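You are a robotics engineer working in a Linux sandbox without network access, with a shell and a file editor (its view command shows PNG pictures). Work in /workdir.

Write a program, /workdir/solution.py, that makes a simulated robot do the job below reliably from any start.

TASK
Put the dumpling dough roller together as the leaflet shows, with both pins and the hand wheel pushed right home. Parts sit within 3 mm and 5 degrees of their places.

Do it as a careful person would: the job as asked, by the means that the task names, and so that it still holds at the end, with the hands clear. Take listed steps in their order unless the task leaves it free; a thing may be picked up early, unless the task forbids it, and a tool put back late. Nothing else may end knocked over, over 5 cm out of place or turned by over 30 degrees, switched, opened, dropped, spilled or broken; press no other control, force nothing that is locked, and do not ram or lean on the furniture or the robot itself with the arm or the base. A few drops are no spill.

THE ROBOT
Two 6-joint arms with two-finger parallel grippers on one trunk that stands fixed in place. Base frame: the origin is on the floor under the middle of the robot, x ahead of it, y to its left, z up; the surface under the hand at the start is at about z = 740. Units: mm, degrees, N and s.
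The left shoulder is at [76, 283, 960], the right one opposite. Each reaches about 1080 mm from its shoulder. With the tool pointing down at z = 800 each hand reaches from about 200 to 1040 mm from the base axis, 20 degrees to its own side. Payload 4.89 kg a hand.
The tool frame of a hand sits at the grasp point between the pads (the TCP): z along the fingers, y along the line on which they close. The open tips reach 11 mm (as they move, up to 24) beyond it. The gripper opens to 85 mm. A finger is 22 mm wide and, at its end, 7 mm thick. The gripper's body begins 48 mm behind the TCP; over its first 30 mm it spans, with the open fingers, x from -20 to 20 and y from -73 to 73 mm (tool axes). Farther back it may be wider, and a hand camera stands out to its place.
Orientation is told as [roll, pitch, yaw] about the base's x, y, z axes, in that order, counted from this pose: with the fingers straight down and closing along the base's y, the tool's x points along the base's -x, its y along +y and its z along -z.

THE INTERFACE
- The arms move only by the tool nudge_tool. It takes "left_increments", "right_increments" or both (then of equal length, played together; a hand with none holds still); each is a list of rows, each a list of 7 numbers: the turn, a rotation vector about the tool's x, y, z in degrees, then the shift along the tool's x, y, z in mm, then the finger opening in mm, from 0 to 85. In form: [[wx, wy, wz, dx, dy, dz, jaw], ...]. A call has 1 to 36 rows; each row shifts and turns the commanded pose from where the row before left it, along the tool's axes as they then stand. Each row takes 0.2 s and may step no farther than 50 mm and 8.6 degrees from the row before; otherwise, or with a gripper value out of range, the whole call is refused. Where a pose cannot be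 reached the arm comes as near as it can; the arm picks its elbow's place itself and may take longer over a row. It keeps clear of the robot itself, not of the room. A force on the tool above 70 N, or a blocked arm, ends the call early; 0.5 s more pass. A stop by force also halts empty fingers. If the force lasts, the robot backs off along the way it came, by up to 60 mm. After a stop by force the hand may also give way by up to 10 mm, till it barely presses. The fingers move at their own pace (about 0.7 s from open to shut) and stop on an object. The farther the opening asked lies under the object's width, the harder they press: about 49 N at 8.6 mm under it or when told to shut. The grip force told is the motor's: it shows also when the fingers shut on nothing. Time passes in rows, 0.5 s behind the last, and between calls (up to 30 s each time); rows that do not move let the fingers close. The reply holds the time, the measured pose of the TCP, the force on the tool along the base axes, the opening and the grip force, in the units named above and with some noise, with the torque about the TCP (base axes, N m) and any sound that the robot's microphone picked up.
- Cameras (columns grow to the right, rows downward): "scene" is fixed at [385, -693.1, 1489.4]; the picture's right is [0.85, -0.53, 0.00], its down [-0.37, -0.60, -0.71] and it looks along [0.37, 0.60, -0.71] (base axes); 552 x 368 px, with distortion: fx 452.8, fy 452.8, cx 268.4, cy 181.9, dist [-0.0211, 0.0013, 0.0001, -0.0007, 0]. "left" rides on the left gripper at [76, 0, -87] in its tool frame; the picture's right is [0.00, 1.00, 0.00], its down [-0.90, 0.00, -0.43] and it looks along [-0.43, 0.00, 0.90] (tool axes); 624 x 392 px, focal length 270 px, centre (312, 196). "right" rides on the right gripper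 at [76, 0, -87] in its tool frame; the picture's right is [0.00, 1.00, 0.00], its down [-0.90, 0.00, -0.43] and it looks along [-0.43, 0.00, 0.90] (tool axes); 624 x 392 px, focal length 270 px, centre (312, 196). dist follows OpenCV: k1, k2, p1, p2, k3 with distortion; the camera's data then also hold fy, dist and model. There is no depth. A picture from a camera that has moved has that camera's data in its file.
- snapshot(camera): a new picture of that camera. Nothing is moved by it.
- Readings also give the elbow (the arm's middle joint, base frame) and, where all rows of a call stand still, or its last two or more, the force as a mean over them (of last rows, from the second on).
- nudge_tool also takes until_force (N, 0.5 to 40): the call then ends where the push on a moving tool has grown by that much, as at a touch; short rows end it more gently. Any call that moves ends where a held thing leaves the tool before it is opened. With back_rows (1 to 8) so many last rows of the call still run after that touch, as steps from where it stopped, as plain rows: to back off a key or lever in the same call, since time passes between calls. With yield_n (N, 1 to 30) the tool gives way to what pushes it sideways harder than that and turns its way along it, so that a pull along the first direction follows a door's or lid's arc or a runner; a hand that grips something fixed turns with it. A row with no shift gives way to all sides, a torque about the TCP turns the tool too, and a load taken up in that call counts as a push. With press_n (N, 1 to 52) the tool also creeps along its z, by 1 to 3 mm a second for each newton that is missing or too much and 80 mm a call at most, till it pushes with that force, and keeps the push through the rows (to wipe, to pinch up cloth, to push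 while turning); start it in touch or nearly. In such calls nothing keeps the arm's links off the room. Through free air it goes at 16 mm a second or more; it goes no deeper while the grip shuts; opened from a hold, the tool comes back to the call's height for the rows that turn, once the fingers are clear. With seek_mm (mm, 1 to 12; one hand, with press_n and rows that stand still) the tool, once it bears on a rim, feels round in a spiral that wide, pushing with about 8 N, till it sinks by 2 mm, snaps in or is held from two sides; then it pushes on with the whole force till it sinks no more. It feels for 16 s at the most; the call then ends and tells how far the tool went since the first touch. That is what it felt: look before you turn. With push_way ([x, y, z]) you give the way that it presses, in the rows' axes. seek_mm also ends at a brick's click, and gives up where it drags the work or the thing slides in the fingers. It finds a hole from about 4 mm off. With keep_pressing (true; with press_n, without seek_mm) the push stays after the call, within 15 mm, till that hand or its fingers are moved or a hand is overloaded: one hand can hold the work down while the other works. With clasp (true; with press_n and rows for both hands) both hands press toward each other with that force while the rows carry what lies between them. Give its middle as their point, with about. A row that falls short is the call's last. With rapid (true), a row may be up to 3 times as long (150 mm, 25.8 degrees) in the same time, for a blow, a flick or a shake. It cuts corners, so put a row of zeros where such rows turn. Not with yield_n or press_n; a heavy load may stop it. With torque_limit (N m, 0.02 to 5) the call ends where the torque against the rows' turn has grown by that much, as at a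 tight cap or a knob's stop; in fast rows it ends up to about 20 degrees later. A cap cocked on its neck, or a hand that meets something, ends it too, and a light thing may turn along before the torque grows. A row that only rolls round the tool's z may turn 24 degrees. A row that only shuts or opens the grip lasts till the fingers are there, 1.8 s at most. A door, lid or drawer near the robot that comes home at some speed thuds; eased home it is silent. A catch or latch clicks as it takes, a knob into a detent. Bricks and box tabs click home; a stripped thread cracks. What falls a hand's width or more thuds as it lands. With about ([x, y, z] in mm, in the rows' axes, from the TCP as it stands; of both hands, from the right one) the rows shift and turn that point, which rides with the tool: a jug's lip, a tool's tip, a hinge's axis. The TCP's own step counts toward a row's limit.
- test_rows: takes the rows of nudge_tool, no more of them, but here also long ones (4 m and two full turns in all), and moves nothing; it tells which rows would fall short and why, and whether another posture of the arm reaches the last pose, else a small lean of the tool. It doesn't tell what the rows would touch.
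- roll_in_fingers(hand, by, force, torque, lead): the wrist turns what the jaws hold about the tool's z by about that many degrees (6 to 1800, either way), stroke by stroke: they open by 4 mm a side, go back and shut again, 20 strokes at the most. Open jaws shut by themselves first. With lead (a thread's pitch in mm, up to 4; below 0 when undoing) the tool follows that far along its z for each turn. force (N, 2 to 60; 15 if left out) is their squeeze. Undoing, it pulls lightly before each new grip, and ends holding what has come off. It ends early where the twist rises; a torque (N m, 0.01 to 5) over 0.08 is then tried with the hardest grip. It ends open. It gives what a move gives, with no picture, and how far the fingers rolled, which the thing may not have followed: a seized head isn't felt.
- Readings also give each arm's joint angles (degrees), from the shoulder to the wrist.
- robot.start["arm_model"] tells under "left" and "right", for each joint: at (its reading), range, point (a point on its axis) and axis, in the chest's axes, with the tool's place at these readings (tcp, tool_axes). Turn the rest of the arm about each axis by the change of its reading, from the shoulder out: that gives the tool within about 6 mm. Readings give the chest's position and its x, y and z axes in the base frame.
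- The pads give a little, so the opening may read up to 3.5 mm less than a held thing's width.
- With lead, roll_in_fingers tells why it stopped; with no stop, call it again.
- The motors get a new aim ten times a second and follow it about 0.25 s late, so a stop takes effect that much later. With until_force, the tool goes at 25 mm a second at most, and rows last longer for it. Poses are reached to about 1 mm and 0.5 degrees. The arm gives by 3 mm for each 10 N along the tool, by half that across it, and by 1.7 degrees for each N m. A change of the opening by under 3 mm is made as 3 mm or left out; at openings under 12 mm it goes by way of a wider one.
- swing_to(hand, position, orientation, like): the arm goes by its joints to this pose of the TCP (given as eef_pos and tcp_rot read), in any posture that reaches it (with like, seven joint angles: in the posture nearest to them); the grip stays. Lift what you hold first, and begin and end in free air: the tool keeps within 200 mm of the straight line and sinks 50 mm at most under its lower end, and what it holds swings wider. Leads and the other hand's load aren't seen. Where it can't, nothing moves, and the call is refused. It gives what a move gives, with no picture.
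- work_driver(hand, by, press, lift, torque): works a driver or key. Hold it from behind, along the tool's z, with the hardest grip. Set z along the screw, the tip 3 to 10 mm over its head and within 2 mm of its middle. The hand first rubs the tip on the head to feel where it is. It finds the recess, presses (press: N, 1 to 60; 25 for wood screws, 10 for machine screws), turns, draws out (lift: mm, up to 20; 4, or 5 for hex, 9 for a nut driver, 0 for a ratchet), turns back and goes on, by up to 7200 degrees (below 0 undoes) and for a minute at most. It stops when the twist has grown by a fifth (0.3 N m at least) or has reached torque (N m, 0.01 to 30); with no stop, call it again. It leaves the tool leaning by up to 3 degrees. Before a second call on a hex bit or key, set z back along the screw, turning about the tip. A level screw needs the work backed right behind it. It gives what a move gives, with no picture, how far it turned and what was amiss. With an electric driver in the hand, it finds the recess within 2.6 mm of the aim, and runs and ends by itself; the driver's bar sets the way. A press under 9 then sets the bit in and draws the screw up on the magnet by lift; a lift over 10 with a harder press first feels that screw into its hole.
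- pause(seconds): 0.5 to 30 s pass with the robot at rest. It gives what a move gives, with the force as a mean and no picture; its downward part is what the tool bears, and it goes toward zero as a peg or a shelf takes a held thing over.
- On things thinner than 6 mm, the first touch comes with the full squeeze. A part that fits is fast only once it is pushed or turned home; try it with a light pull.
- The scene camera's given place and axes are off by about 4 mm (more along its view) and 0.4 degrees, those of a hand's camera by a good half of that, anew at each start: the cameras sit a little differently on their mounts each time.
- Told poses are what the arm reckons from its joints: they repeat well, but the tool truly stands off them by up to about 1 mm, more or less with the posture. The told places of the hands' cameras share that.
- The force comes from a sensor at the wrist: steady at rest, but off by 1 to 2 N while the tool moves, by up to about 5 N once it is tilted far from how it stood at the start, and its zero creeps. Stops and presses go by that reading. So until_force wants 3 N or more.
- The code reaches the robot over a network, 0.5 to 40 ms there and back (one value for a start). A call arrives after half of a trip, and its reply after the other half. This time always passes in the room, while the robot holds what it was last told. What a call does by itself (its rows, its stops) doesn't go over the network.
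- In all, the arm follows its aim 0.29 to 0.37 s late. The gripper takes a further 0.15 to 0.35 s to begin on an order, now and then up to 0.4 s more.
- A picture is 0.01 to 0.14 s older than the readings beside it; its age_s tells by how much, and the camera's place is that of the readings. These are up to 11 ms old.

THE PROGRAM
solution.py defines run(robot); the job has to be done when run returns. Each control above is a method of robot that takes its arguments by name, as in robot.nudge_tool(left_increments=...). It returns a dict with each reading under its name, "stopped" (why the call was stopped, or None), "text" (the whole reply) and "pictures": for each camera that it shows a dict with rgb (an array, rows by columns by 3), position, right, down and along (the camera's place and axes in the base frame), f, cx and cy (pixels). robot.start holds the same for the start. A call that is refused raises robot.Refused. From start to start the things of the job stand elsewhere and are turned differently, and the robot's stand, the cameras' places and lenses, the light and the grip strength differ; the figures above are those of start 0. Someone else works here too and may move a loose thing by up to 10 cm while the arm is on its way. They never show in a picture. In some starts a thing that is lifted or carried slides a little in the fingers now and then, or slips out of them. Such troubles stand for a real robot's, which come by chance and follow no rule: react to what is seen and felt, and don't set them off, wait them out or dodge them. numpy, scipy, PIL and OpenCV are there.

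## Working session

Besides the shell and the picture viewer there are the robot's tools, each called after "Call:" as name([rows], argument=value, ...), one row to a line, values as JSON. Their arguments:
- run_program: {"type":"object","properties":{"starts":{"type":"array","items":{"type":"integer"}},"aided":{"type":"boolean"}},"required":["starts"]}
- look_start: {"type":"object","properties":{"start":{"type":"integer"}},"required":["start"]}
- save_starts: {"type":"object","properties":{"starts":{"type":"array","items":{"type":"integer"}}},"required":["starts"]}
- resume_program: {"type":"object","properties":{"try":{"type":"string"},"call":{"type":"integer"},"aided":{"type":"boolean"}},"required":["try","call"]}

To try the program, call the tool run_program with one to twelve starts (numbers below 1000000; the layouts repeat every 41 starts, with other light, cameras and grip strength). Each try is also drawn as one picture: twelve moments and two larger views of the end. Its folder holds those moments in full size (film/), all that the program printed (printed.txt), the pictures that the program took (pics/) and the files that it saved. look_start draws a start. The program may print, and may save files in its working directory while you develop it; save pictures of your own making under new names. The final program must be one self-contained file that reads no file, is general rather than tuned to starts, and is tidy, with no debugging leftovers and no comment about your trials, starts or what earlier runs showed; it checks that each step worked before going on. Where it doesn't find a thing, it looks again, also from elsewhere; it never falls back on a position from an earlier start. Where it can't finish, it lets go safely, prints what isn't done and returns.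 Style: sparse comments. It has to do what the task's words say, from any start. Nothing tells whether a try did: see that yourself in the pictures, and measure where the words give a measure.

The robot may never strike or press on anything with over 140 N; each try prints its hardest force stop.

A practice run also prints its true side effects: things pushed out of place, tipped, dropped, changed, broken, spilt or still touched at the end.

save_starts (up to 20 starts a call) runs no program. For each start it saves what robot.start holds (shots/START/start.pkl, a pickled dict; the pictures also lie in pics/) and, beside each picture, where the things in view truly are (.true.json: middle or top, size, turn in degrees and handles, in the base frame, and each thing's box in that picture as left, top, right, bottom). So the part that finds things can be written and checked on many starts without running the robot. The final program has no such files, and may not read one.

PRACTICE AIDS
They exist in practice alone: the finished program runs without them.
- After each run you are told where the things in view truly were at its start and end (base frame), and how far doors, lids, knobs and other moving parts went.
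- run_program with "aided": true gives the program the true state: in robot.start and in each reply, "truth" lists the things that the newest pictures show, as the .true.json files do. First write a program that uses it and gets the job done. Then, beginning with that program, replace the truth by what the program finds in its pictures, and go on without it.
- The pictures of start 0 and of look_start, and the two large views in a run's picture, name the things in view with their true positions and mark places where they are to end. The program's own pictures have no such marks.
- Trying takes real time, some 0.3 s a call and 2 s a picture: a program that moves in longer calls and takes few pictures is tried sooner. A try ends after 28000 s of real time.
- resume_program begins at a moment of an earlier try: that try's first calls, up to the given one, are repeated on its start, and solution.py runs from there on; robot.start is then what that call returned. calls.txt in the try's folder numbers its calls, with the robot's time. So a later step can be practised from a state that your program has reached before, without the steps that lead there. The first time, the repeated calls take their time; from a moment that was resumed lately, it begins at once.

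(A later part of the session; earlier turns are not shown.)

```bash
cd /workdir && cat src/a_geom.py src/b_models.py src/c_kin.py
```

```text
"""Assembles the dumpling dough roller with two arms and their hand cameras."""
import contextlib
import functools
import itertools
from collections import Counter

import cv2
import numpy as np
from scipy import ndimage
from scipy.spatial import ConvexHull
from scipy.spatial.transform import Rotation

X, Y, Z = np.eye(3)
HANDS = ("left", "right")


# ---------------------------------------------------------------- poses

def unit(v):
    return v / np.maximum(np.linalg.norm(v, axis=-1, keepdims=True), 1e-9)


def pose(p=(0, 0, 0), rot=np.eye(3)):
    T = np.eye(4)
    T[:3, :3], T[:3, 3] = rot, p
    return T


def shift(x=0.0, y=0.0, z=0.0):
    return pose((x, y, z))


def turn(axis, degrees):
    return pose(rot=Rotation.from_rotvec(np.radians(degrees) * np.asarray(axis, float)).as_matrix())


def twist(v):
    """Pose from a shift (mm) and a rotation vector (degrees)."""
    return pose(v[:3], Rotation.from_rotvec(np.radians(v[3:])).as_matrix())


def untwist(T):
    return np.r_[T[:3, 3], np.degrees(Rotation.from_matrix(T[:3, :3]).as_rotvec())]


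def inv(T):
    return pose(-T[:3, :3].T @ T[:3, 3], T[:3, :3].T)


def apply(T, pts):
    return np.asarray(pts, float) @ T[:3, :3].T + T[:3, 3]


def moved(T, by):
    return pose(T[:3, 3] + by, T[:3, :3])


def apart(A, B):
    v = untwist(inv(A) @ B)
    return np.linalg.norm(v[:3]), np.linalg.norm(v[3:])


def between(A, B, t):
    v = untwist(inv(A) @ B)
    return A @ twist(v * t)


def heading(v):
    return np.degrees(np.arctan2(v[1], v[0]))


def angle(a, b):
    return np.degrees(np.arccos(np.clip(unit(a) @ unit(b), -1, 1)))


def swing(a, b):
    """The least rotation that takes direction a to direction b."""
    return turn(unit(np.cross(a, b)), angle(a, b))


# ---------------------------------------------------------------- shapes

def box(xs, ys, zs):
    return np.array(list(itertools.product(xs, ys, zs)), float)


def ring(axis, at, radius, centre=(0, 0), sides=24):
    t = (np.arange(sides) + 0.5) * 2 * np.pi / sides
    flat = np.c_[centre[0] + radius * np.cos(t), centre[1] + radius * np.sin(t)]
    return np.insert(flat, axis, at, axis=1)


def lathe(axis, profile, centre=(0, 0), sides=24):
    return np.vstack([ring(axis, at, r, centre, sides) for at, r in profile])


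def prism(axis, ends, outline):
    return np.vstack([np.insert(np.array(outline, float), axis, at, axis=1) for at in ends])


def loop(pts):
    return np.vstack([pts, pts[:1]])


def oblong(axis, at, us, vs):
    return loop(prism(axis, [at], [(us[0], vs[0]), (us[1], vs[0]), (us[1], vs[1]), (us[0], vs[1])]))


def along_line(a, b, spacing):
    n = max(1, int(round(np.linalg.norm(b - a) / spacing)))
    return a + (np.arange(n)[:, None] + 0.5) / n * (b - a)


class Shape:
    """A union of convex solids, with points along its edges and along drawn lines."""

    def __init__(self, solids, lines=(), spacing=3.0):
        self.solids, planes, rows = [], [], []
        for pts in solids:
            hull = ConvexHull(pts)
            self.solids.append(pts[hull.vertices])
            planes.append(hull.equations[np.unique(hull.equations.round(4) + 0.0, axis=0, return_index=True)[1]])
            normals = hull.equations[:, :3]
            for i, k in np.ndindex(hull.neighbors.shape):
                j = hull.neighbors[i, k]
                if i < j and normals[i] @ normals[j] < 0.9999:
                    a, b = pts[np.delete(hull.simplices[i], k)]
                    rows += [np.r_[p, unit(b - a), normals[i], normals[j]] for p in along_line(a, b, spacing)]
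        self.planes = np.vstack(planes)
        self.first = np.cumsum([0] + [len(p) for p in planes[:-1]])
        self.corners = np.vstack(self.solids)
        self.low, self.high = self.corners.min(0), self.corners.max(0)
        self.middle = (self.low + self.high) / 2
        self.radius = np.linalg.norm(self.corners - self.middle, axis=1).max()
        rows = np.array(rows)
        self.skin = np.vstack([rows[:, :3], self.corners])
        p, t, n1, n2 = np.split(rows, 4, axis=1)
        sharp = (n1 * n2).sum(1) < 0.75
        # an edge of one solid is an edge of the union unless a neighbour continues it flush or buries it
        filled = sum(self.distance(p + 0.1 * (np.cos(a) * n1 + np.sin(a) * np.cross(t, n1))) < 0
                     for a in (np.arange(12) + 0.5) * np.pi / 6)
        keep = np.where(sharp, (filled != 6) & (filled < 12), filled <= 6)
        drawn = np.array([np.r_[q, unit(b - a), np.zeros(6)] for line in lines
                          for a, b in zip(line, line[1:]) for q in along_line(a, b, spacing)]).reshape(-1, 12)
        self.points, self.tangents, self.side1, self.side2 = np.split(np.vstack([rows[keep], drawn]), 4, axis=1)
        self.sharp = np.r_[sharp[keep], np.ones(len(drawn), bool)]
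        self.coloured = np.ones(len(self.points), bool)

    def distance(self, pts):
        """A lower bound of each point's distance; negative inside."""
        return np.maximum.reduceat(pts @ self.planes[:, :3].T + self.planes[:, 3], self.first, axis=1).min(1)

    def hides(self, eye, pts, margin=-0.15):
        start = self.planes[:, :3] @ eye + self.planes[:, 3] - margin
        rate = (pts - eye) @ self.planes[:, :3].T
        rate[np.abs(rate) < 1e-9] = 1e-9
        t = -start / rate
        enter = np.maximum.reduceat(np.where(rate < 0, t, 0), self.first, axis=1)
        leave = np.minimum.reduceat(np.where(rate > 0, t, 1), self.first, axis=1)
        return (np.maximum(enter, 0) < np.minimum(leave, 1)).any(1)

    def rim(self, eye):
        ray = eye - self.points
        return (ray * self.side1).sum(1) * (ray * self.side2).sum(1) < 0

    def inside(self):
        pts = np.random.default_rng(0).uniform(self.low, self.high, (4000, 3))
        return pts[self.distance(pts) < 0][:70]

    def halo(self):
        pts = np.random.default_rng(0).uniform(self.low - 12, self.high + 12, (4000, 3))
        return pts[np.abs(self.distance(pts) - 8) < 4][:70]

    def sparse(self):
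        return np.vstack([self.inside[:30], self.skin[::len(self.skin) // 250 + 1]])

    def marks(self):
        return self.skin[::len(self.skin) // 40 + 1]

    def beside(self, T):
        """Points just outside the footprint of the shape when it stands at T."""
        corners, back = apply(T, self.corners), inv(T)
        pts = np.random.default_rng(0).uniform(corners.min(0) - (14, 14, 0), corners.max(0) + (14, 14, 0), (3000, 3))
        pts = pts[self.distance(apply(back, pts)) < 14]
        return pts[~self.hides(apply(back, 1e5 * Z), apply(back, pts - 300 * Z), 4.0)][:70]


# ---------------------------------------------------------------- the parts, each turned as it is built in
# Frame axes: x toward the hand wheel, y away from the label, z up.

def frame_shape():
    solids = [box((-70, 70), (-75, 75), (0, 8))]
    solids += [box((-70, 70), (s * 30.5, s * 75), (8, 11)) for s in (-1, 1)]
    lines = [oblong(2, 11.0, (-45, 45), (-72, -42.3))]
    for sx in (-1, 1):
        solids.append(box((sx * 43.2, sx * 70), (-30.5, 30.5), (8, 11)))
        solids.append(box((sx * 47.3, sx * 65), (-37.9, 37.9), (11, 50)))
        solids.append(box((sx * 47.3, sx * 65), (-16.75, 16.75), (50, 55.7)))
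        for sy in (-1, 1):
            solids.append(box((sx * 51, sx * 65), (sy * 16.75, sy * 37.9), (50, 146.7)))
            solids.append(box((sx * 47.3, sx * 51), (sy * 16.75, sy * 27.2), (50, 146.7)))
            solids.append(box((sx * 47.3, sx * 51), (sy * 33, sy * 37.9), (50, 146.7)))
            lines += [loop(ring(1, sy * y, 4.8, (sx * 56.2, 134.8), 10)) for y in (16.75, 37.9)]
    return Shape(solids, lines)


def block_shape(height, seats, hole=None):
    """Seats: -1 for a half-round seat below, 1 for one on top."""
    h = height / 2
    solids = [box((-12.4, 12.4), (s * 7.5, s * 15.9), (-h, h)) for s in (-1, 1)]
    solids += [box((sx * 9.9, sx * 12.4), (sy * 15.9, sy * 20.8), (-h, h)) for sx in (-1, 1) for sy in (-1, 1)]
    arc = np.radians([0, 36, 72, 108, 144, 180])
    for a, b in zip(arc, arc[1:]):
        solids.append(prism(0, (-12.4, 12.4), [(7.5 * np.cos(t), s * (h - 7.5 * np.sin(t) * (s in seats)))
                                               for t in (a, b) for s in (-1, 1)]))
    lines = [loop(ring(1, y, 4.9, (0, hole), 10)) for y in (-15.9, 15.9) if hole is not None]
    return Shape(solids, lines, spacing=2.0)


def roller_shape(square):
    solids = [lathe(0, [(-41.6, 21), (41.6, 21)], sides=32), lathe(0, [(-82, 20.5), (-72, 20.5)]),
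              lathe(0, [(-72, 7), (-41.6, 7)], sides=16), lathe(0, [(41.6, 7), (74.5 if square else 70, 7)], sides=16)]
    if square:
        solids.append(np.vstack([box((74.5, 97.5), (-5, 5), (-5, 5)), box([100], (-3.5, 3.5), (-3.5, 3.5))]))
    return Shape(solids)


def shaft_end_shape():
    square = np.vstack([box((74.5, 97.5), (-5, 5), (-5, 5)), box([100], (-3.5, 3.5), (-3.5, 3.5))])
    return Shape([lathe(0, [(64, 7), (74.5, 7)], sides=16), square], spacing=1.0)


def pin_shape():
    shape = Shape([lathe(1, [(-54.5, 11.7), (-28.5, 11.7)]), lathe(1, [(-28.5, 4), (47, 4), (54.5, 2)], sides=16)], spacing=2.0)
    shape.inside, shape.coloured = box([0], np.arange(-25, 52, 2), [0]), shape.points[:, 1] > -28
    return shape


def tray_shape():
    def outline(z, inset):
        x, y = 42.5 - inset, 29 - inset
        return [(x, y, z), (-x, y, z), (-x, -y, z), (x, -y, z)]

    rims = np.array([outline(-12, 1.2), outline(11, 0), outline(11, 2.5), outline(-12, 3.7)])
    walls = [rims[:, [k, k - 1]].reshape(-1, 3) for k in range(4)]
    return Shape(walls + [np.array(outline(-12, 3.7) + outline(-10, 3.6))])


def plate_shape(window):
    lo, hi = window
    return Shape([box((-50, 50), (-2, 2), (-59, lo)), box((-50, 50), (-2, 2), (hi, 59))]
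                 + [box((s * 41, s * 50), (-2, 2), (lo, hi)) for s in (-1, 1)])


def wheel_shape():
    handle = lathe(0, [(7.4, 5.8), (42, 8.8), (48.5, 8), (51.5, 5)], (0, -43), 16)
    hole = [oblong(0, x, (-5.5, 5.5), (-5.5, 5.5)) for x in (-10.5, 10.5)]
    return Shape([lathe(0, [(-4.5, 59.5), (7.4, 59.5)], sides=48), lathe(0, [(-10.5, 15), (10.5, 15)]), handle], hole)


def board_shape(holders=()):
    return Shape([box((-125, 125), (-155, 155), (0, 7))]
                 + [box((x - dx, x + dx), (y - dy, y + dy), (7, top)) for x, y, dx, dy, top in holders], spacing=6.0)


def stand_shape():
    """The leaflet as it is searched for: its face, with free room to either side and before it."""
    def on_face(xs):
        return np.array([(x, 0.545 * z - 95, z) for x in xs for z in (12, 45, 78, 110)])

    shape = Shape([prism(0, (-210, 210), [(-96, 0), (50, 268), (94, 0)])], spacing=8.0)
    shape.inside = np.vstack([on_face((-200, -190, -100, 0, 100, 190, 200)), box(range(-180, 181, 40), [-90], [4])])
    around = np.vstack([on_face((-228, -218, 218, 228)), box(range(-200, 201, 25), [-108], [4])])
    shape.beside = lambda T: apply(T, around)
    return shape


def leaflet_shape():
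    return Shape([prism(0, (-210, 210), [(-96, 0), (50, 268), (53, 266), (-91, 0)]), box((-210, 210), (-94, 94), (0, 2)),
                  prism(0, (-122, 122), [(-94, 0), (30, 228), (89, 0)])], spacing=8.0)


WINDOWS = {"yellow": (-20.5, -9.7), "green": (-29.5, -0.8)}
ROLLER_HOLDERS = [(x, y, 4, 13, 37) for x in (-63, 45.5) for y in (35, 115)]
OTHER_HOLDERS = ([(x, y, 9, 3, 27) for x in (40, 98) for y in (-113, -63.5)] + [(x, -137, 5, 5, 15) for x in (40, 98)]
                 + [(x, y, 6, 7.5, 27) for x in (-100, -30) for y in (0, 90)] + [(55, y, 13, 6, 47) for y in (52, 118)])
SHAPES = {"frame": frame_shape(), "tray": tray_shape(), "low": block_shape(16, [1]),
          "tall": block_shape(44, [-1, 1]), "drilled": block_shape(30, [-1], 3.8),
          "square": roller_shape(True), "plain": roller_shape(False), "pin": pin_shape(),
          **{kind: plate_shape(window) for kind, window in WINDOWS.items()}, "wheel": wheel_shape(), "shaft": shaft_end_shape(),
          "stand": stand_shape(), "leaflet": leaflet_shape(),
          "board": board_shape(), "left board": board_shape(ROLLER_HOLDERS), "right board": board_shape(OTHER_HOLDERS)}
TABLE = 740.0


class Thing:
    def __init__(self, kind, T, shape=None):
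        self.kind, self.T, self.shape, self.score, self.built = kind, T, shape or SHAPES[kind], 0.0, False

    @property
    def middle(self):
        return apply(self.T, self.shape.middle)


# ---------------------------------------------------------------- arms and hands

UPPER_ARM, FOREARM, WRIST_SIDE, WRIST_STEP, WRIST_TO_TCP = 425.0, 392.2, 134.0, 100.0, 242.0
SHOULDER_SIDE, UPPER_ARM_GUARD = 138.0, 105.0
JOINT_LOW = np.array([-100.0, -45, 8, 20, 22, -168])
JOINT_HIGH = np.array([100.0, 105, 155, 215, 158, 168])
DOWN = pose(rot=np.diag([-1.0, 1, -1]))
CAMERA = pose((76, 0, -87), Rotation.from_matrix([[0, -0.9026, -0.4305], [1, 0, 0], [0, -0.4305, 0.9026]]).as_matrix())


class Chain:
    """Closed-form kinematics of one arm, elbow up. Joint angles are in degrees."""

    def __init__(self, base):
        self.base, self.side = np.array(base, float), np.sign(base[1])

    def joints(self, T):
        """Joint angles for a pose or a stack of poses; NaN out of reach."""
        x, z = T[..., :3, 0], T[..., :3, 2]
        w = T[..., :3, 3] - WRIST_TO_TCP * z - self.base
        with np.errstate(invalid="ignore"):
            yaw = np.arctan2(w[..., 1], w[..., 0]) + np.arcsin(self.side * WRIST_SIDE / np.hypot(w[..., 0], w[..., 1]))
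            out = np.stack([np.cos(yaw), np.sin(yaw), 0 * yaw], -1)
            across = np.cross(Z, out)
            step = unit(np.cross(z, across))
            w = w - WRIST_STEP * step
            r, h = (w * out).sum(-1), w[..., 2]
            elbow = np.arccos((r * r + h * h - UPPER_ARM ** 2 - FOREARM ** 2) / (2 * UPPER_ARM * FOREARM))
            lift = np.arctan2(r, h) - np.arctan2(FOREARM * np.sin(elbow), UPPER_ARM + FOREARM * np.cos(elbow))
            pitch = lift + elbow + np.arctan2(step[..., 2], (step * out).sum(-1))
            swivel = np.arccos(-self.side * (z * across).sum(-1))
        roll = self.side * np.arctan2((np.cross(step, x) * z).sum(-1), -(step * x).sum(-1))
        return np.degrees(np.stack([-self.side * yaw, lift, elbow, pitch, swivel, roll], -1))

    def links(self, q):
        """The elbow, the two wrist points and the tool pose."""
        yaw, lift, elbow, pitch, swivel, roll = np.radians(q)
        out = np.array([np.cos(yaw), -self.side * np.sin(yaw), 0])
        across = np.cross(Z, out)
        a = self.base + UPPER_ARM * (np.sin(lift) * out + np.cos(lift) * Z)
        b = a + FOREARM * (np.sin(lift + elbow) * out + np.cos(lift + elbow) * Z)
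        step = np.cos(pitch - lift - elbow) * out + np.sin(pitch - lift - elbow) * Z
        c = b - self.side * WRIST_SIDE * across
        z = np.sin(swivel) * np.cross(across, step) - self.side * np.cos(swivel) * across
        x = -np.cos(roll) * step + self.side * np.sin(roll) * np.cross(z, step)
        return a, b, c, pose(c + WRIST_STEP * step + WRIST_TO_TCP * z, np.c_[x, np.cross(z, x), z])

    def tool(self, q):
        return self.links(q)[3]

    def balls(self, q):
        """Centres and radii of balls that cover the forearm and the wrist."""
        a, b, c, T = self.links(q)
        wrist = apply(T, (0, 0, -WRIST_TO_TCP))
        centres = np.vstack([np.linspace(a, b, 8), np.linspace(b + 0.25 * (b - c), c, 4),
                             np.linspace(c + 0.3 * (c - wrist), wrist, 4), apply(T, [(0, 0, -200), (0, 0, -270)])])
        return centres, np.r_[np.full(8, 55.0), np.full(10, 50.0)]

    def upper_arm(self, q):
        """Points along the upper arm, which the robot keeps well clear of the other arm."""
        a, b, c, _ = self.links(q)
        return np.linspace(self.base, a, 8) + SHOULDER_SIDE * unit(c - b)

    def strain(self, T):
        """A cost that grows toward the ends of the joint ranges and is infinite beyond them."""
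        q = self.joints(T)
        slack = np.nan_to_num(np.minimum(q - JOINT_LOW, JOINT_HIGH - q), nan=-1.0)
        cost = (np.clip(1 - slack / [10, 10, 25, 15, 20, 12], 0, 1) ** 2).sum(-1) * 2
        return np.where((slack > 0).all(-1), cost, np.inf)


def tip_reach(opening):
    """How far the finger tips stand beyond the TCP."""
    return np.sqrt(56.0 ** 2 - (opening / 2 - 7) ** 2) - 32.2


def hand_shape(opening, built={}):
    opening = int(round(np.clip(opening, 0, 85)))
    if opening not in built:
        y, tip = opening / 2, tip_reach(opening)
        corner = np.interp(opening, (0, 25, 58, 85), (61, 66, 69, 71)), np.interp(opening, (0, 25, 85), (-60, -66, -86))
        solids = [prism(0, (-16, 16), [(s * a, b) for s in (-1, 1) for a, b in ((19, -48), (43, -78), (38, -100))]),
                  lathe(2, [(-99, 38), (-200, 38)], sides=12), box((-55, -29), (-16, 16), (-121, -84)),
                  apply(CAMERA, box((-13, 13), (-14, 14), (-26, -1))),
                  prism(1, (-5, 5), [(36, -116), (36, -127), (72, -111), (68, -102)])]
        for s in (-1, 1):
            solids.append(box((-11, 11), (s * y, s * (y + 7.3)), (tip - 37.5, tip)))
            solids.append(box((-8, 8), (s * (y + 7.3), s * (y + 14)), (tip - 42, tip - 6.5)))
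            joints = [(y + 5.7, tip - 46), (13.2, -78)]
            solids.append(np.vstack([ring(0, x, 6.2, (s * a, b), 8) for x in (-19.5, 19.5) for a, b in joints]))
            outer = [(y + 6, tip - 41), (y + 30, tip - 43), (y + 33, tip - 50), corner, (corner[0] - 3, corner[1] - 9), (38, -90)]
            solids.append(prism(0, (-14, 14), [(s * a, b) for a, b in outer]))
        built[opening] = Shape(solids, spacing=6.0)
    return built[opening]
```

```bash
cd /workdir && cat src/d_arm.py src/g_bench.py
```

```text
class Arm:
    """One arm. `aim` is where its tool stands when nothing pushes on it; rows are reckoned from there."""

    def __init__(self, robot, hand):
        self.robot, self.hand = robot, hand
        self.side = 1 if hand == "left" else -1
        self.chain = Chain(np.add(robot.start["chest position"], (60, 420 * self.side, 0)))
        self.mount, self.skew, self.calibrated = np.eye(4), np.eye(4), False
        self.tone = table_tone(robot.start["pictures"][hand]["rgb"])
        self.read(robot.start)
        self.aim, self.jaw = self.pose, 85.0
        self.load, self.hold, self.grip, self.rest, self.trail = None, None, None, None, None

    def read(self, reply):
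        def get(name):
            return np.array(reply[f"{self.hand}_{name}"], float)

        self.told = pose(get("eef_pos"), Rotation.from_euler("xyz", get("tcp_rot"), degrees=True).as_matrix()) @ DOWN
        self.pose = self.told @ self.skew
        self.force, self.width, self.stopped = get("wrist_force"), float(get("width")), reply["stopped"]
        self.stopped = self.stopped or "out of reach" in reply["text"]
        for line in reply["text"].split("\n"):  #DEV
            if line.startswith("heard"): note("  TEXT", line[:200])  #DEV

    def look(self):
        """Takes a picture; from then on the tool's pose is reckoned as that picture has it."""
        picture = Picture(self.robot.snapshot(camera=self.hand)["pictures"][self.hand], self)
        self.skew = inv(self.told) @ picture.tool
        self.aim, self.pose = self.aim @ inv(self.pose) @ picture.tool, picture.tool
        if self.load:
            self.load.T = self.pose @ self.hold
        return picture

    def bodies(self, T=None):
        """The hand and the arm as things, with the tool at T or where it is."""
        T = self.pose if T is None else T
        found, q = [Thing("hand", T, hand_shape(self.width))], self.chain.joints(T)
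        if np.isfinite(q).all():
            centres, radii = self.chain.balls(q)
            ball = unit(np.delete(box(*[(-1, 0, 1)] * 3), 13, axis=0))
            limbs = [np.vstack([centres[k] + radii[k] * ball for k in ends]) for ends in ((0, 7), (8, 11), (12, 15), (16, 17))]
            limbs.append(np.vstack([end + UPPER_ARM_GUARD * ball for end in self.chain.upper_arm(q)[[0, -1]]]))
            found.append(Thing("arm", np.eye(4), Shape(limbs, spacing=40.0)))
        return found

    def rows(self, track):
        return {f"{self.hand}_increments": [np.r_[np.roll(untwist(inv(a) @ b), 3), self.jaw].tolist() for a, b in zip(track, track[1:])]}

    def can_follow(self, poses):
        try:
            return "fall short" not in self.robot.test_rows(**self.rows([self.aim] + poses[::-(len(poses) // 36 + 1)][::-1]))["text"]
        except self.robot.Refused:
            return False

    def go(self, *poses, jaw=None, step=45.0, rest=1, free=True, **options):
        """Moves along straight lines through the poses. False where the move was stopped or fell short."""
        self.jaw = float(np.clip(self.jaw if jaw is None else jaw, 0, 85))
        track = [self.aim]
        for goal in poses:
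            start = track[-1]
            mm, degrees = apart(start, goal)
            n = int(max(mm / step, degrees / min(8.0, step / 3))) + 1
            track += [between(start, goal, (k + 1) / n) for k in range(n)]
        if poses and apart(*track[-2:])[0] > 15:
            track.insert(-1, between(*track[-2:], 0.75))
        track += track[-1:] * rest
        for k in range(0, len(track) - 1, 36):
            part = track[k:k + 37]
            self.read(self.robot.nudge_tool(**self.rows(part), **options))
            mm, degrees = apart(part[-1], self.pose)
            if self.stopped or free and (mm > 15 or degrees > 6):
                self.aim = self.pose
                return False
        self.aim = track[-1]
        if free:
            self.aim = between(self.aim, self.pose, 0.5 if mm < 1.5 and degrees < 1 else 1)
        return True

    def feel(self, way, width):
        """Presses lightly along `way` and feels round for the opening."""
        self.read(self.robot.nudge_tool(**self.rows([self.aim] * 3), press_n=8, seek_mm=width, push_way=(way @ self.pose[:3, :3]).tolist()))
        self.aim = self.pose

    def sweep(self, start, goal):
        """The poses on the way that turns every joint evenly."""
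        a, b = self.chain.joints(start), self.chain.joints(goal)
        if not np.isfinite(a + b).all():
            return [between(start, goal, t) for t in np.linspace(0, 1, 12)[1:]]
        n = int(max(apart(start, goal)[0] / 36, np.abs(a - b).max() / 7, apart(start, goal)[1] / 7)) + 1
        return [self.chain.tool(q) for q in np.linspace(a, b, n + 1)[1:-1]] + [goal]


# ---------------------------------------------------------------- knowing the bench

SURVEY = [(470, 440, 0, 0), (680, 620, -90, 0), (740, 470, 0, 15), (640, 330, 90, 0),
          (660, 30, 90, 0), (740, 160, -10, 15), (680, 340, -90, 0), (450, 130, 0, 0)]
DETOURS = ((0, 0, 0), (-30, -70, 25), (-40, 60, -25))
GROUPS = (["wheel", "green", "yellow"], 2 * list(BLOCKS), ["square", "plain", "tray"], ["pin", "pin"])
SPANS = (190, 240, 300, 380)
ON_TABLE, BY_FRAME = (1.5, 1.5, 0.6, 1, 1, 2), (1.5, 1.5, 1, 0.15, 0.15, 0.5)


class Trouble(Exception):
    """A step did not go as planned."""


class Bench:
    """The two arms and what is known of the things before them."""

    def __init__(self, robot):
        self.arms = [Arm(robot, hand) for hand in HANDS]
        self.things, self.top, self.seen_frame, self.seats, self.tours = [], None, None, seats(), 0

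    @property
    def frame(self):
        return next(t for t in self.things if t.kind == "frame")

    def besides(self, *things):
        return [t for t in self.things if t not in things]

    def other(self, arm):
        return self.arms[arm is self.arms[0]]

    def way_to(self, arm, goal):
        return route(arm, goal, self.besides(arm.load) + self.other(arm).bodies(), arm.load and (arm.load.shape, arm.hold))

    def follow(self, arm, way):
        arm.trail = [arm.aim, *way], self.other(arm).pose
        return arm.go(*way, step=30 if arm.load else 45)

    def reach(self, arm, goal):
        """Sends the arm to the goal if it can get there."""
        way = self.way_to(arm, goal)
        return way is not None and self.follow(arm, way)

    def travel(self, arm, goal, way=None):
        way = way or self.way_to(arm, goal)
        if way is None:
            raise Trouble("no free way for the arm")
        if not self.follow(arm, way):
            note("travel stopped", arm.stopped, arm.pose, arm.force)  #DEV
            raise Trouble("the arm was stopped on its way")

    def retrace(self, arm):
        """Goes back the way that the arm came, if neither arm has left its place since."""
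        way, rival = arm.trail
        return apart(arm.aim, way[-1])[0] < 20 and apart(self.other(arm).pose, rival)[0] < 40 and self.follow(arm, way[-2::-1])

    def park(self, arm, alone=False):
        """Takes the arm out of the way. A part that it holds is kept low over the place that it came from."""
        home = arm.rest if arm.load else shift(450, 520 * arm.side, 1060) @ DOWN
        for attempt in range(6):
            if apart(arm.aim, home)[0] < 20:
                return
            way = self.way_to(arm, home)
            if way:
                return self.travel(arm, home, way)
            note("  backing out", arm.hand)  #DEV
            if attempt == 1 and not alone:
                self.park(self.other(arm), True)
            elif attempt or not (arm.trail and self.retrace(arm)):
                arm.go(moved(arm.aim, 30 * (Z if arm.load or attempt > 3 else -arm.aim[:3, 2])), until_force=10, step=10)
        self.travel(arm, home)

    def tour(self):
        """Pictures of the whole bench from above, by each hand that is free; each tour has other viewpoints."""
        pictures, (dx, dy, dyaw) = [], DETOURS[self.tours % len(DETOURS)]
        self.tours += 1
        for arm in self.arms:
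            if arm.load:
                continue
            other = self.other(arm)
            self.park(other)
            for k, (x, y, yaw, pitch) in enumerate(SURVEY):
                T = shift(x + dx, (y + dy) * arm.side, 1130) @ turn(Z, (yaw + dyaw) * arm.side) @ turn(Y, -pitch) @ DOWN @ pose(-CAMERA[:3, 3])
                if not np.isfinite(arm.chain.strain(T)):
                    continue
                if other.load:
                    if not (has_room(hand_shape(85), T, other.bodies(), 45) and self.reach(arm, T)):
                        continue
                elif arm.aim[2, 3] < 1020 or k == 0:
                    self.travel(arm, T)
                else:
                    arm.go(*arm.sweep(arm.aim, T), jaw=85)
                pictures.append(self.look(arm) if other.load else arm.look())
        return pictures

    def move_frame(self, T):
        change = shift(*T[:2, 3], TABLE) @ turn(Z, heading(T[:2, 0])) @ inv(self.frame.T)
        for thing in [self.frame] + [t for t in self.things if t.built]:
            thing.T = change @ thing.T

    def missing(self, kinds):
        return [kind for kind, n in Counter(kinds).items() for _ in range(n - sum(t.kind == kind for t in self.things))]

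    def belied(self, thing, pictures):
        """Whether new pictures show that a thing has gone; if it has not, its pose is refreshed."""
        others, again = self.besides(thing), Thing(thing.kind, thing.T)
        if sum(p.shows(apply(thing.T, thing.shape.inside), others).mean() for p in pictures
               if np.linalg.norm(p.T[:3, 3] - thing.middle) < 520) < 1.5:
            return False
        settle(again, pictures, others)
        if again.score < 0.85 * thing.score or apart(thing.T, again.T)[0] > 3: note("  again", thing.kind, thing.score, again.score, *apart(thing.T, again.T))  #DEV
        if again.score < 0.8 * thing.score:
            return True
        if thing is self.frame:
            self.move_frame(again.T)
        else:
            thing.T = again.T
        return False

    def find_furniture(self, pictures):
        """Finds the leaflet's stand, the frame and both boards; adds more pictures where these do not do."""
        for _ in DETOURS:
            volume, fixed = Volume(pictures), []
            for kinds in (["stand"], ["frame"], ["board", "board"]):
                fixed += find(kinds, volume, fixed)
            if len(fixed) == 4:
                break
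            pictures += self.tour()
        else:
            raise Trouble("the frame, the boards and the leaflet are not all to be seen")
        fit(fixed, pictures, [], FLAT, (6, 5, 4, 3, 2.5, 2, 2), slack=0.4, calibrate=True)
        fixed[0].kind, fixed[0].shape = "leaflet", SHAPES["leaflet"]
        fixed[2:] = [Thing(f"{hand} board", shift(*b.T[:2, 3], TABLE) @ turn(Z, heading(b.T[:2, 0]) % 180 - 180))
                     for hand, b in zip(HANDS, sorted(fixed[2:], key=lambda b: -b.T[1, 3]))]
        self.things, self.top = fixed, volume.top

    def survey(self):
        """Looks over the bench and finds whatever is not known, or is no longer where it was."""
        pictures, first = self.tour(), not self.things
        if first:
            self.find_furniture(pictures)
        else:
            loads = [arm.load for arm in self.arms]
            self.things = [t for t in self.things if t.built or t in loads or t.shape.radius > 110 or not self.belied(t, pictures)]
            if self.belied(self.frame, pictures):
                others = [t for t in self.besides(self.frame) if not t.built]
                for frame in find(["frame"], Volume(pictures, others, self.top), others, 0.3):
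                    self.move_frame(frame.T)
        for groups in (GROUPS[:-1], GROUPS) * first:
            volume = Volume(pictures, self.things, self.top)
            for kinds in filter(None, map(self.missing, groups)):
                self.things += find(kinds, volume, self.things)
        for kinds in filter(None, map(self.missing, GROUPS)):
            alike = [t for t in self.things if t.kind == "leaflet" or COLOURS[t.kind] in map(COLOURS.get, kinds)]
            self.things += find(kinds, Volume(pictures, alike, self.top, 34), self.things, fallen=True)
        if first:
            fit(self.things, pictures, [], [FLAT if t.shape.radius > 110 else (3,) * 6 for t in self.things], (2.5, 2, 2, 2),
                slack=0.4, calibrate=True)
            for arm in self.arms:
                arm.calibrated = True
        note("survey", *[f"{t.kind} {t.score:.2f}" for t in self.things if t.score], self.missing(sum(GROUPS, [])))  #DEV

    def look(self, arm):
        picture = arm.look()
        picture.clear &= ~picture.cover([(t.shape, t.T) for t in self.other(arm).bodies()], 3)
        return picture

    def post(self, arm, part, marks, side, busy=(), spans=SPANS, avoid=()):
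        """Sends the arm where it can watch marks on a part while the other tool passes through the `busy` poses.

        It looks from about `side`, and from no direction that it is to `avoid`.
        """
        other = self.other(arm)
        rivals = [t for T in (other.pose, *busy) for t in other.bodies(T)]
        views = lookouts(arm, marks, side, self.besides(part), rivals, spans)
        for T in itertools.islice((T for T in views if all(angle((T @ CAMERA)[:3, 2], way) > 35 for way in avoid)), 6):
            if self.reach(arm, T):
                note("  posted", apply(T, CAMERA[:3, 3]) - marks.mean(0), side)  #DEV
                return True
        return False

    def watch(self, part, marks, side, spans=SPANS, avoid=()):
        """Posts a free hand, the nearer one if it can, with the other out of the way."""
        for arm in sorted(self.arms, key=lambda arm: np.linalg.norm(arm.pose[:3, 3] - marks[0])):
            if not arm.load:
                self.park(self.other(arm))
                if self.post(arm, part, marks, side, (), spans, avoid):
                    return arm
        raise Trouble(f"the {part.kind} part cannot be looked at")

    def sight(self, thing, pictures, spread, axes=None):
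        """Fits the thing to close pictures and tells how well it is borne out."""
        others, axes = self.besides(thing), pose(thing.middle) if axes is None else axes
        expected = align(thing, pictures, others, spread, axes)
        fit([thing], pictures, others, spread, (2.5, 2, 1.5, 1.5), [axes], [expected])
        return judge(thing, pictures, others)

    def sees_frame(self, arm):
        c = apply(inv(arm.pose @ CAMERA) @ self.frame.T, self.frame.shape.sparse)
        share = (np.abs(c[:, :2]) < c[:, 2:] * (1.1, 0.7)).all(1).mean()
        note("  share", share)  #DEV
        return share > 0.35

    def measure(self, part, pictures, spread, axes):
        """Fits a part and the frame together and gives the part's score. `seen_frame` is where the first picture has the frame."""
        others, frames = self.besides(self.frame, part), []
        for picture in pictures:
            frames.append(Thing("frame", self.frame.T))
            search(frames[-1], [picture], others + [part], np.array((2, 2, 1, 0.1, 0.1, 0.6)))
            fit(frames[-1:], [picture], others + [part], BY_FRAME, (2.5, 2), expected=[self.frame.T])
            picture.error = inv(picture.T) @ frames[0].T @ inv(frames[-1].T) @ picture.T
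        frame = frames[0]
        expected = [self.frame.T, align(part, pictures, others + [frame], spread, axes)]
        fit([frame, part], pictures, others, [BY_FRAME, spread], (2.5, 2, 1.5, 1.5, 1.5), [pose(frame.middle), axes], expected,
            [0.7, 1.5][:len(pictures)])
        score = judge(part, pictures, others + [frame])
        if max(judge(frame, [p], others + [part]) for p in pictures) < 0.5:
            note("  no frame", *[judge(frame, [p], others + [part]) for p in pictures])  #DEV
            raise Trouble("the frame is not where it was")
        if np.any(np.greater(apart(frame.T, self.frame.T), (3, 1))):
            note("  FRAME MOVED", inv(self.frame.T) @ frame.T)  #DEV
            self.move_frame(frame.T)
        self.seen_frame = frame.T
        return score
```

```bash
cd /workdir && cat src/h_job.py
```

```text
# ---------------------------------------------------------------- the job

EDGE_ON = ("green", "yellow", "wheel")
PECKS = [(0, 0), (0, 0)] + [(r * np.cos(a), r * np.sin(a)) for r, n in ((0.8, 6), (1.4, 8), (2.0, 8)) for a in np.arange(n) * 3.77]


class Job(Bench):
    def pick(self, move, part):
        """Takes the part from where it lies, or from the other hand."""
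        arm, before, giver = move.arm, part.T, self.other(move.arm)
        self.travel(arm, part.T @ move.pull @ move.G @ shift(z=-BACK_OFF))
        arm.go(jaw=move.opening)
        picture, others = self.look(arm), self.besides(part)
        score = self.sight(part, [picture], (2,) * 6 if giver.load else ON_TABLE)
        note("  pick", score, part.score, inv(before) @ part.T)  #DEV
        if score < (0.35 if giver.load else 0.62 * part.score):
            part.T = before
            raise Trouble(f"the {part.kind} part is not where it was")
        overturned = Thing(part.kind, part.T @ FLIPPED)
        if part.kind in ("low", "drilled", "tray") and evidence(overturned, picture, others) > evidence(part, picture, others) + 15:
            part.T = overturned.T
            note("  OVERTURNED")  #DEV
        if not giver.load and np.any(np.greater(apart(before, part.T), (4, 6))):
            return
        grip = part.T @ move.pull @ move.G
        above = grip @ shift(z=8 - BACK_OFF)
        self.failed.append((arm, grip))
        stages = np.arange(move.opening, move.width + 20, -12) if apart(move.pull, np.eye(4))[1] > 1 else [move.width]
        entry = grip @ deeper(move.width, max(stages, default=move.width))
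        arm.go(above)
        if not arm.go(entry, until_force=7) and apart(arm.pose, entry)[0] > 2.5:
            note("  pick stopped", inv(grip) @ arm.pose, arm.force)  #DEV
            arm.go(above)
            raise Trouble("the fingers met something")
        for jaw in stages[1:]:
            arm.go(grip @ deeper(move.width, jaw), jaw=jaw, free=False)
        arm.go(jaw=move.width - 12, rest=2, free=False)
        arm.grip = move
        if not self.holds(arm):
            note("  closed", arm.width, move.width, inv(grip) @ arm.pose, arm.force)  #DEV
            arm.go(jaw=move.opening, rest=2)
            arm.go(above)
            raise Trouble("the grip missed")
        arm.load, arm.hold, arm.rest = part, inv(move.G), grip if giver.load else moved(grip, 30 * Z)
        if giver.load:
            self.let_go(giver, giver.grip.opening - giver.grip.width, shift(z=-2 * BACK_OFF))
        elif not arm.go(moved(arm.aim, 30 * Z), step=8):
            raise Trouble("the part could not be lifted")
        note("  lifted", arm.width - move.width, arm.force)  #DEV

    def holds(self, arm):
        return max(arm.grip.width - 4.5, 1.5) < arm.width < arm.grip.width + 2.5

    def in_hand(self, arm, pictures, match, knocked=False):
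        """Fits the held part as the pads allow it to sit. One view must show clearly that it has slid before that is believed."""
        part, slid, fits = arm.load, untwist(arm.hold @ arm.grip.G), []

        def suppose(T, spread, doubt, rounds=1):
            part.T = T
            scores = [match(part, pictures, spread, arm.pose) for _ in range(rounds)]
            fits.append((scores[-1] - doubt, self.seen_frame, part.T))

        if part.kind == "tray" or part.kind in EDGE_ON and (arm.grip.width > 13 or np.abs(slid[3::2]).max() > 1.5):
            start, loose = arm.hold, np.array((2, 0.4, 3, 1.5, 3, 1.5))
        else:
            start, loose = twist(slid * (1, 0, 1, 0, 1, 0)) @ inv(arm.grip.G), np.array((2, 0.1, 3, 0.12, 4, 0.15))
        for firmness, doubt in (((1, 1, 0.05, 1, 0.04, 1), 0), ((1, 1, 1, 1, 0.04, 1), 0.025), (1, 0.06))[2 * (len(pictures) > 1):]:
            suppose(arm.pose @ start, loose * firmness, doubt * (len(pictures) == 1))
        if knocked or max(f[0] for f in fits) < min(0.62, 0.75 * part.score):
            widest = 18 if part.kind in EDGE_ON else 42
            slips = itertools.product(range(-12, 13, 4), [0], range(10, 31, 4), [0], range(-widest, widest + 1, 6), [0])
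            tries = [Thing(part.kind, arm.pose @ twist(slip) @ shift(z=-14) @ start) for slip in slips]
            for slipped in sorted(tries, key=lambda t: -judge(t, pictures, self.besides(part)))[:3]:
                suppose(slipped.T, np.maximum(loose, np.array((3, 0.4, 3, 2.5, 4, 2)) * (part.kind in EDGE_ON)), 0.1, 2)
        note("  in hand", *[x for s, _, T in fits for x in (s, untwist(inv(arm.pose) @ T @ inv(start))[[0, 2, 3, 4]])])  #DEV
        _, self.seen_frame, part.T = max(fits, key=lambda option: option[0])
        arm.hold = inv(arm.pose) @ part.T

    def let_go(self, arm, spare, back):
        arm.load.T, arm.load = arm.pose @ arm.hold, None
        arm.go(jaw=arm.grip.width + spare, rest=3, free=False)
        arm.go(arm.aim @ back, step=12)

    def pass_on(self, move):
        """Sets the held part down to grip it anew, or gives it to the other hand."""
        arm, part = move.arm, move.arm.load
        self.travel(arm, moved(move.target, 30 * Z * (not move.then)) @ inv(arm.hold))
        self.in_hand(arm, [self.look(arm)], self.sight)
        if move.then:
            return self.pick(move.then, part)
        down = move.target @ inv(arm.hold)
        arm.go(moved(down, 20 * Z))
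        arm.go(moved(down, -8 * Z), until_force=4, step=5, free=False)
        note("  laid", inv(move.target) @ arm.pose @ arm.hold, arm.force)  #DEV
        if (arm.pose - down)[2, 3] > 6:
            arm.go(moved(down, 30 * Z))
            raise Trouble("something lies where the part was to be set down")
        self.let_go(arm, 10, shift(z=-BACK_OFF))
        self.sight(part, [self.look(arm)], (3, 3, 1, 3, 3, 4))
        note("  lies", inv(move.target) @ part.T)  #DEV

    def follow_shaft(self, seat):
        """Looks closely at the square end of the roller, and turns and shifts the wheel's seat with it."""
        roller, pictures, fits = next(t for t in self.things if t.kind == "square"), [], []
        axis = self.frame.T @ shift(z=seat.T[2, 3])
        for side in (axis[:3, 0], Z):
            arm = self.watch(roller, apply(axis, SHAPES["shaft"].marks), side, (140, 170, 210, 260), [p.T[:3, 2] for p in pictures])
            pictures.append(self.look(arm))
        end = Thing("shaft", axis)
        roller.shape, roller.T = SHAPES["plain"], axis @ shift(-3)
        for roll in range(0, 90, 9):
            end.T = axis @ turn(X, roll)
            score = self.measure(end, pictures, (1.5, 0.4, 0.4, 3, 0.1, 0.1), axis)
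            fits.append((score, inv(self.seen_frame) @ end.T))
        weights = np.exp([score / 0.03 for score, _ in fits])
        roll = np.angle(weights @ [complex(*T[1:3, 1]) ** 4 for _, T in fits], deg=True) / 4
        place = shift(np.average([T[0, 3] for _, T in fits], weights=weights), 0, seat.T[2, 3]) @ turn(X, roll)
        roller.shape, roller.T, seat.T = SHAPES["square"], self.frame.T @ place, place @ shift(WHEEL_ON_SHAFT)
        note("  shaft", place, *[f"{s:.2f}@{heading(T[1:3, 1]):.0f}" for s, T in fits])  #DEV

    def insert(self, move, seat):
        arm, eye, part = move.arm, self.other(move.arm), move.arm.load
        inside, planned, watchers = inv(self.frame.T) @ move.target, inv(move.G), [arm]
        across, goal = np.eye(3)[seat.way == 0], move.short or (-1.2 if seat.kind == "wheel" else -6)
        self.seen_frame = self.frame.T

        def way():
            return self.seen_frame[:3, :3] @ seat.way

        def tool(short, aside=(0, 0)):
            return self.seen_frame @ moved(inside, np.dot(aside, across) - short * seat.way) @ inv(arm.hold)

        def left():
            return (tool(0) @ arm.hold - arm.pose @ arm.hold)[:3, 3] @ way()

        def slide(short, **options):
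            arm.go(moved(arm.aim, (left() - short) * way()), free=False, **options)

        def peck(start, aside, **options):
            arm.go(tool(start, aside), rest=2, until_force=8)
            arm.aim = arm.pose
            arm.go(tool(goal, aside), free=False, **options)
            note("  in", left(), move.short, self.seen_frame[:3, :3].T @ arm.force, inv(self.seen_frame @ inside) @ arm.pose @ arm.hold)  #DEV

        self.travel(arm, tool(seat.travel))
        eye_due = int(seat.kind not in EDGE_ON and self.sees_frame(arm))
        for attempt, aside in enumerate(PECKS):
            if attempt == eye_due:
                marks = apply(move.target, part.shape.marks)
                marks = np.vstack([marks[marks @ way() >= np.median(marks @ way())] - seat.travel * way(), marks[::4]])
                watchers += [eye] * self.post(eye, part, marks, arm.pose[:3, 1], [tool(move.short), tool(move.short) @ move.back])
            for _ in range(3):
                self.in_hand(arm, [self.look(a) for a in watchers], self.measure, attempt > 0 and seat.kind not in WINDOWS)
                if np.any(np.greater(apart(arm.hold, planned), (5, 7))):
                    note("  SLID", arm.hold @ inv(planned))  #DEV
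                    return
                if seat.kind == "tray":
                    # the hand has little room between the posts, so it keeps its planned lean
                    arm.hold = pose(arm.hold[:3, 3], planned[:3, :3])
                if np.all(np.less(apart(arm.pose, tool(seat.travel)), (4, 2))):
                    break
                arm.go(tool(seat.travel), rest=2)
            if seat.kind == "tray":
                arm.go(tool(seat.travel - 4), rest=2)
                arm.go(tool(14), until_force=5, step=10, free=False)
                for near in PECKS[1:16] if left() < 16 else ():
                    peck(7, near, until_force=3.5, step=1)
                    if not 1.3 < left() < 5:
                        break
            else:
                peck(min(left(), seat.travel) - 4, aside, until_force=5, step=10)
            if move.short + 2 < left() and seat.kind not in EDGE_ON and attempt % 2 == 0 and self.holds(arm):
                arm.feel(way(), 2.5)
                note("  felt", left(), self.seen_frame[:3, :3].T @ arm.force, inv(self.seen_frame @ inside) @ arm.pose @ arm.hold)  #DEV
            if move.short + 2 < left() < seat.depth - (6 if seat.kind == "wheel" else 2) and seat.kind != "tray":
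                slide(goal, until_force=12, yield_n=3, step=5)
                note("  on", left(), self.seen_frame[:3, :3].T @ arm.force, inv(self.seen_frame @ inside) @ arm.pose @ arm.hold)  #DEV
            if not self.holds(arm):
                raise Trouble("the part left the fingers")
            if left() < move.short + 2:
                break
            slide(seat.travel, step=10)
            if seat.kind == "wheel" and attempt == 6:
                raise Trouble("the hand wheel does not go on")
        else:
            raise Trouble(f"the {seat.name} does not go in")
        if left() < move.short - 1.5 and move.short:
            slide(move.short, step=5)
        if seat.kind == "pin" and not move.short:
            slide(-10, until_force=15, step=2)
        self.let_go(arm, 5, move.back)
        seat.entered = part
        self.make_fast(seat, watchers)

    def inspect(self, seat, watchers):
        """How far the part that has entered the seat is short of its place, and how well the pictures bear that out."""
        part, fits, tried = seat.entered, [], []
        inside = seat.fitting(inv(self.frame.T) @ part.T)
        marks, shown = apply(self.frame.T @ inside, part.shape.marks), (inside - inv(self.frame.T) @ part.T)[:3, 3] @ seat.way
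        spread = np.r_[0.5 + 3 * np.abs(seat.way), 10 if seat.kind == "wheel" else 1, 1, 1]
        for _ in range(2):
            if tried or not any(self.sees_frame(a) and unseen(marks, apply(a.pose, CAMERA[:3, 3]), self.besides(part)) < 0.8 for a in watchers):
                watchers = [self.watch(part, marks, self.frame.T[:3, int(seat.way[0] != 0)], avoid=tried)]
            pictures = [self.look(a) for a in watchers]
            tried = [p.T[:3, 2] for p in pictures]
            for short in np.linspace(0, shown, int(max(shown, 0) / 7) + 1 + int(shown > 3)):
                part.T = self.frame.T @ moved(inside, -short * seat.way)
                score = self.measure(part, pictures, spread, pose(part.T[:3, 3], self.frame.T[:3, :3]))
                fits.append((score, self.seen_frame, inv(self.seen_frame) @ part.T))
            part.score, self.seen_frame, seen = max(fits, key=lambda found: found[0])
            part.T = self.frame.T @ seen
            note("  seated", [round(f[0], 2) for f in fits], np.r_[(seen - inside)[:3, 3], untwist(seen @ inv(inside))[3:]])  #DEV
            if part.score > 0.38:
                break
        return (inside - seen)[:3, 3] @ seat.way

    def make_fast(self, seat, watchers=()):
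        """Checks a part that has been let go in its seat, and pushes it home where it is short."""
        part = seat.entered
        for force in (10, 18, 26, None):
            short = self.inspect(seat, watchers)
            if part.score < 0.3:
                self.things.remove(part)
                raise Trouble(f"the {seat.name} is not to be seen in its place")
            if short < {"wheel": 0.5 if force == 10 else 1.2, "pin": 1.2}.get(seat.kind, 2.4):
                part.built, seat.part = True, part
                return
            if not force or seat.kind == "tray":
                break
            watchers = self.push(seat, short, force)
        if seat.way[2]:
            seat.entered = None
        raise Trouble(f"the {seat.name} stays short of its place")

    def push(self, seat, short, force):
        part, way = seat.entered, self.seen_frame[:3, :3] @ seat.way
        home = self.seen_frame @ seat.fitting(inv(self.frame.T) @ part.T)
        for arm, opening, T in itertools.islice(pushes(self.arms, part, home, way, short, self.things), 5):
            start, eye = moved(T, -(short + 7) * way), self.other(arm)
            note("  push", arm.hand, inv(home) @ T, force)  #DEV
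            self.park(eye)
            if not self.reach(arm, start @ shift(z=-BACK_OFF)):
                continue
            arm.go(jaw=opening)
            arm.go(start, until_force=6)
            # the wheel takes its roller along, so it is pushed hardly farther than its place
            arm.go(moved(T, (force / 8 + 4 * (seat.kind != "wheel")) * way), until_force=force, step=2, rest=2, free=False)
            note("  pushed", (arm.pose - T)[:3, 3] @ way, bool(arm.stopped), self.seen_frame[:3, :3].T @ arm.force)  #DEV
            part.T = moved(part.T, (short + min((arm.pose - T)[:3, 3] @ way, 0)) * way)
            arm.go(start, start @ shift(z=-BACK_OFF), step=10)
            marks, side = apply(part.T, part.shape.marks), np.cross(way, Z if abs(way[2]) < 0.7 else self.frame.T[:3, 1])
            return [eye] * self.post(eye, part, marks, side) + [arm]
        if seat.way[2]:
            seat.entered = None
        raise Trouble(f"the {seat.name} cannot be pushed home")

    def advance(self, seat):
        """Takes the next step toward filling the seat: a pick, a change of grip, or the putting in."""
        keep(self, seat.name)  #DEV
        if seat.entered in self.things:
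            return self.make_fast(seat)
        held, options = [arm.load for arm in self.arms if arm.load], []
        for part in held or [t for t in self.things if t.kind == seat.kind and not t.built]:
            if not held:
                upright(part)
            options.append((*plan(self.arms, part, seat, self.frame.T @ seat.T, self.frame.T[:3, :3] @ seat.way,
                                  self.things, self.top, self.failed), part))
        cost, move, part = min(options, key=lambda option: option[0], default=(0, None, None))
        if not move:
            raise Trouble(f"no grip serves for the {seat.name}" if part else f"the {seat.name} is not to be seen")
        note(" " * bool(held) + seat.name, cost, plan.chain, move.arm.hand, "short", move.short, *[] if held else ["at", part.T[:3, 3], "G", move.G])  #DEV
        self.park(self.other(move.arm))
        if not held:
            self.pick(move, part)
        elif move.short is None:
            self.pass_on(move)
        else:
            self.insert(move, seat)

    def recover(self):
        for arm in self.arms:
            if arm.load and not self.holds(arm):
                self.things.remove(arm.load)
                arm.load = None
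                arm.go(jaw=arm.grip.width + 8, rest=2)
        for arm in sorted(self.arms, key=lambda arm: arm.load is not None):
            self.park(arm)
        self.survey()

    def fill(self, seat):
        self.failed, troubles, handled = [], 0, 0
        for step in range(40):
            try:
                if handled < troubles or step == 0:
                    if handled < troubles:
                        self.recover()
                    if seat.kind == "wheel" and seat.entered not in self.things:
                        self.follow_shaft(seat)
                    handled = troubles
                self.advance(seat)
            except Trouble as trouble:
                note("TROUBLE", trouble)  #DEV
                troubles += 1
                if troubles > 6:
                    raise
            if seat.part:
                return
        raise Trouble(f"the {seat.name} does not stay in its place")

    def drag_frame(self, arm, tools):
        """Takes the frame by two posts, raises that side a little and draws it along like a barrow, in short legs."""
        G, (mm, degrees) = inv(self.frame.T) @ tools[0], apart(tools[0], tools[-1])
        self.park(self.other(arm))
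        self.travel(arm, tools[0] @ shift(z=-BACK_OFF))
        arm.go(jaw=85)
        for leg in np.array_split(tools[1:], int(max(mm / 80, degrees / 35)) + 1):
            score = self.sight(self.frame, [self.look(arm)], (6, 6, 1, 0.15, 0.15, 3))
            self.move_frame(self.frame.T)
            note("  frame", score, inv(arm.pose @ shift(z=BACK_OFF)) @ self.frame.T @ G)  #DEV
            if score < 0.5:
                break
            arm.go(self.frame.T @ G @ shift(z=-BACK_OFF))
            if arm.go(self.frame.T @ G, until_force=7):
                arm.go(jaw=POSTS_WIDTH - 15, rest=3, free=False)
                if abs(arm.width - POSTS_WIDTH) < 3:
                    arm.go(moved(arm.aim, 9 * Z), step=3, rest=2, free=False)
                    arm.go(*[moved(T, 9 * Z) for T in leg], step=8, rest=2, free=False)
                    note("  dragged", inv(leg[-1]) @ arm.pose, arm.force, arm.stopped)  #DEV
                    arm.aim = arm.pose
                    arm.go(moved(arm.aim, (tools[0] - arm.aim)[2, 3] * Z), step=2, rest=2, yield_n=5, free=False)
                    self.move_frame(arm.pose @ inv(G))
                arm.go(jaw=85, rest=3, free=False)
            arm.go(arm.aim @ shift(z=-BACK_OFF), step=10)
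        self.park(arm)
        self.survey()

    def make_room(self):
        """Moves the frame where it stands too far off, or too close to the leaflet, to be built up."""
        for _ in range(3):
            now = awkwardness(self.arms, self.frame.T, self.things, self.top)
            note("awkward", now)  #DEV
            if now.max(initial=0) < 7:
                return
            options = [(awkwardness(self.arms, goal, self.things, self.top).sum() + k, goal, arm, tools)
                       for k, (goal, arm, tools) in enumerate(itertools.islice(drags(self.arms, self.frame, self.things), 4))]
            note("  options", *[x for o in options for x in (o[0], untwist(o[1])[[0, 1, 5]])])  #DEV
            cost, _, arm, tools = min(options, key=lambda option: option[0], default=(np.inf,) * 4)
            if cost > now.sum() - 5:
                return
            self.drag_frame(arm, tools)

    def assemble(self):
        self.survey()
        self.make_room()
        for seat in self.seats:
            if not seat.part:
                self.fill(seat)

    def finish(self):
        """Sets down whatever is held and takes both hands away."""
        for arm in sorted(self.arms, key=lambda arm: arm.load is not None):
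            if arm.load:
                self.set_aside(arm)
            with contextlib.suppress(Trouble):
                self.park(arm)

    def set_aside(self, arm):
        part = arm.load
        level = pose(rot=(arm.pose @ arm.hold)[:3, :3])
        for place in spare_places(part.kind, self.besides(part), self.top)[::12]:
            if self.reach(arm, shift(*place[:2, 3], 40) @ resting(part.kind, level) @ inv(arm.hold)):
                break
        arm.go(moved(arm.aim, (TABLE - 5 - apply(arm.pose @ arm.hold, part.shape.corners)[:, 2].min()) * Z), until_force=4, step=10, free=False)
        self.let_go(arm, 10, shift(z=-BACK_OFF))


def run(robot):
    job = Job(robot)
    for steps in (job.assemble, job.finish):
        try:
            steps()
        except (Trouble, robot.Refused) as trouble:
            note("GAVE UP", trouble)  #DEV
            print(f"Stopped: {trouble}.")
    undone = [seat.name for seat in job.seats if not seat.part]
    print(f"Not in place: {', '.join(undone)}." if undone else "The dough roller is assembled.")
    keep(job, "end")  #DEV
```

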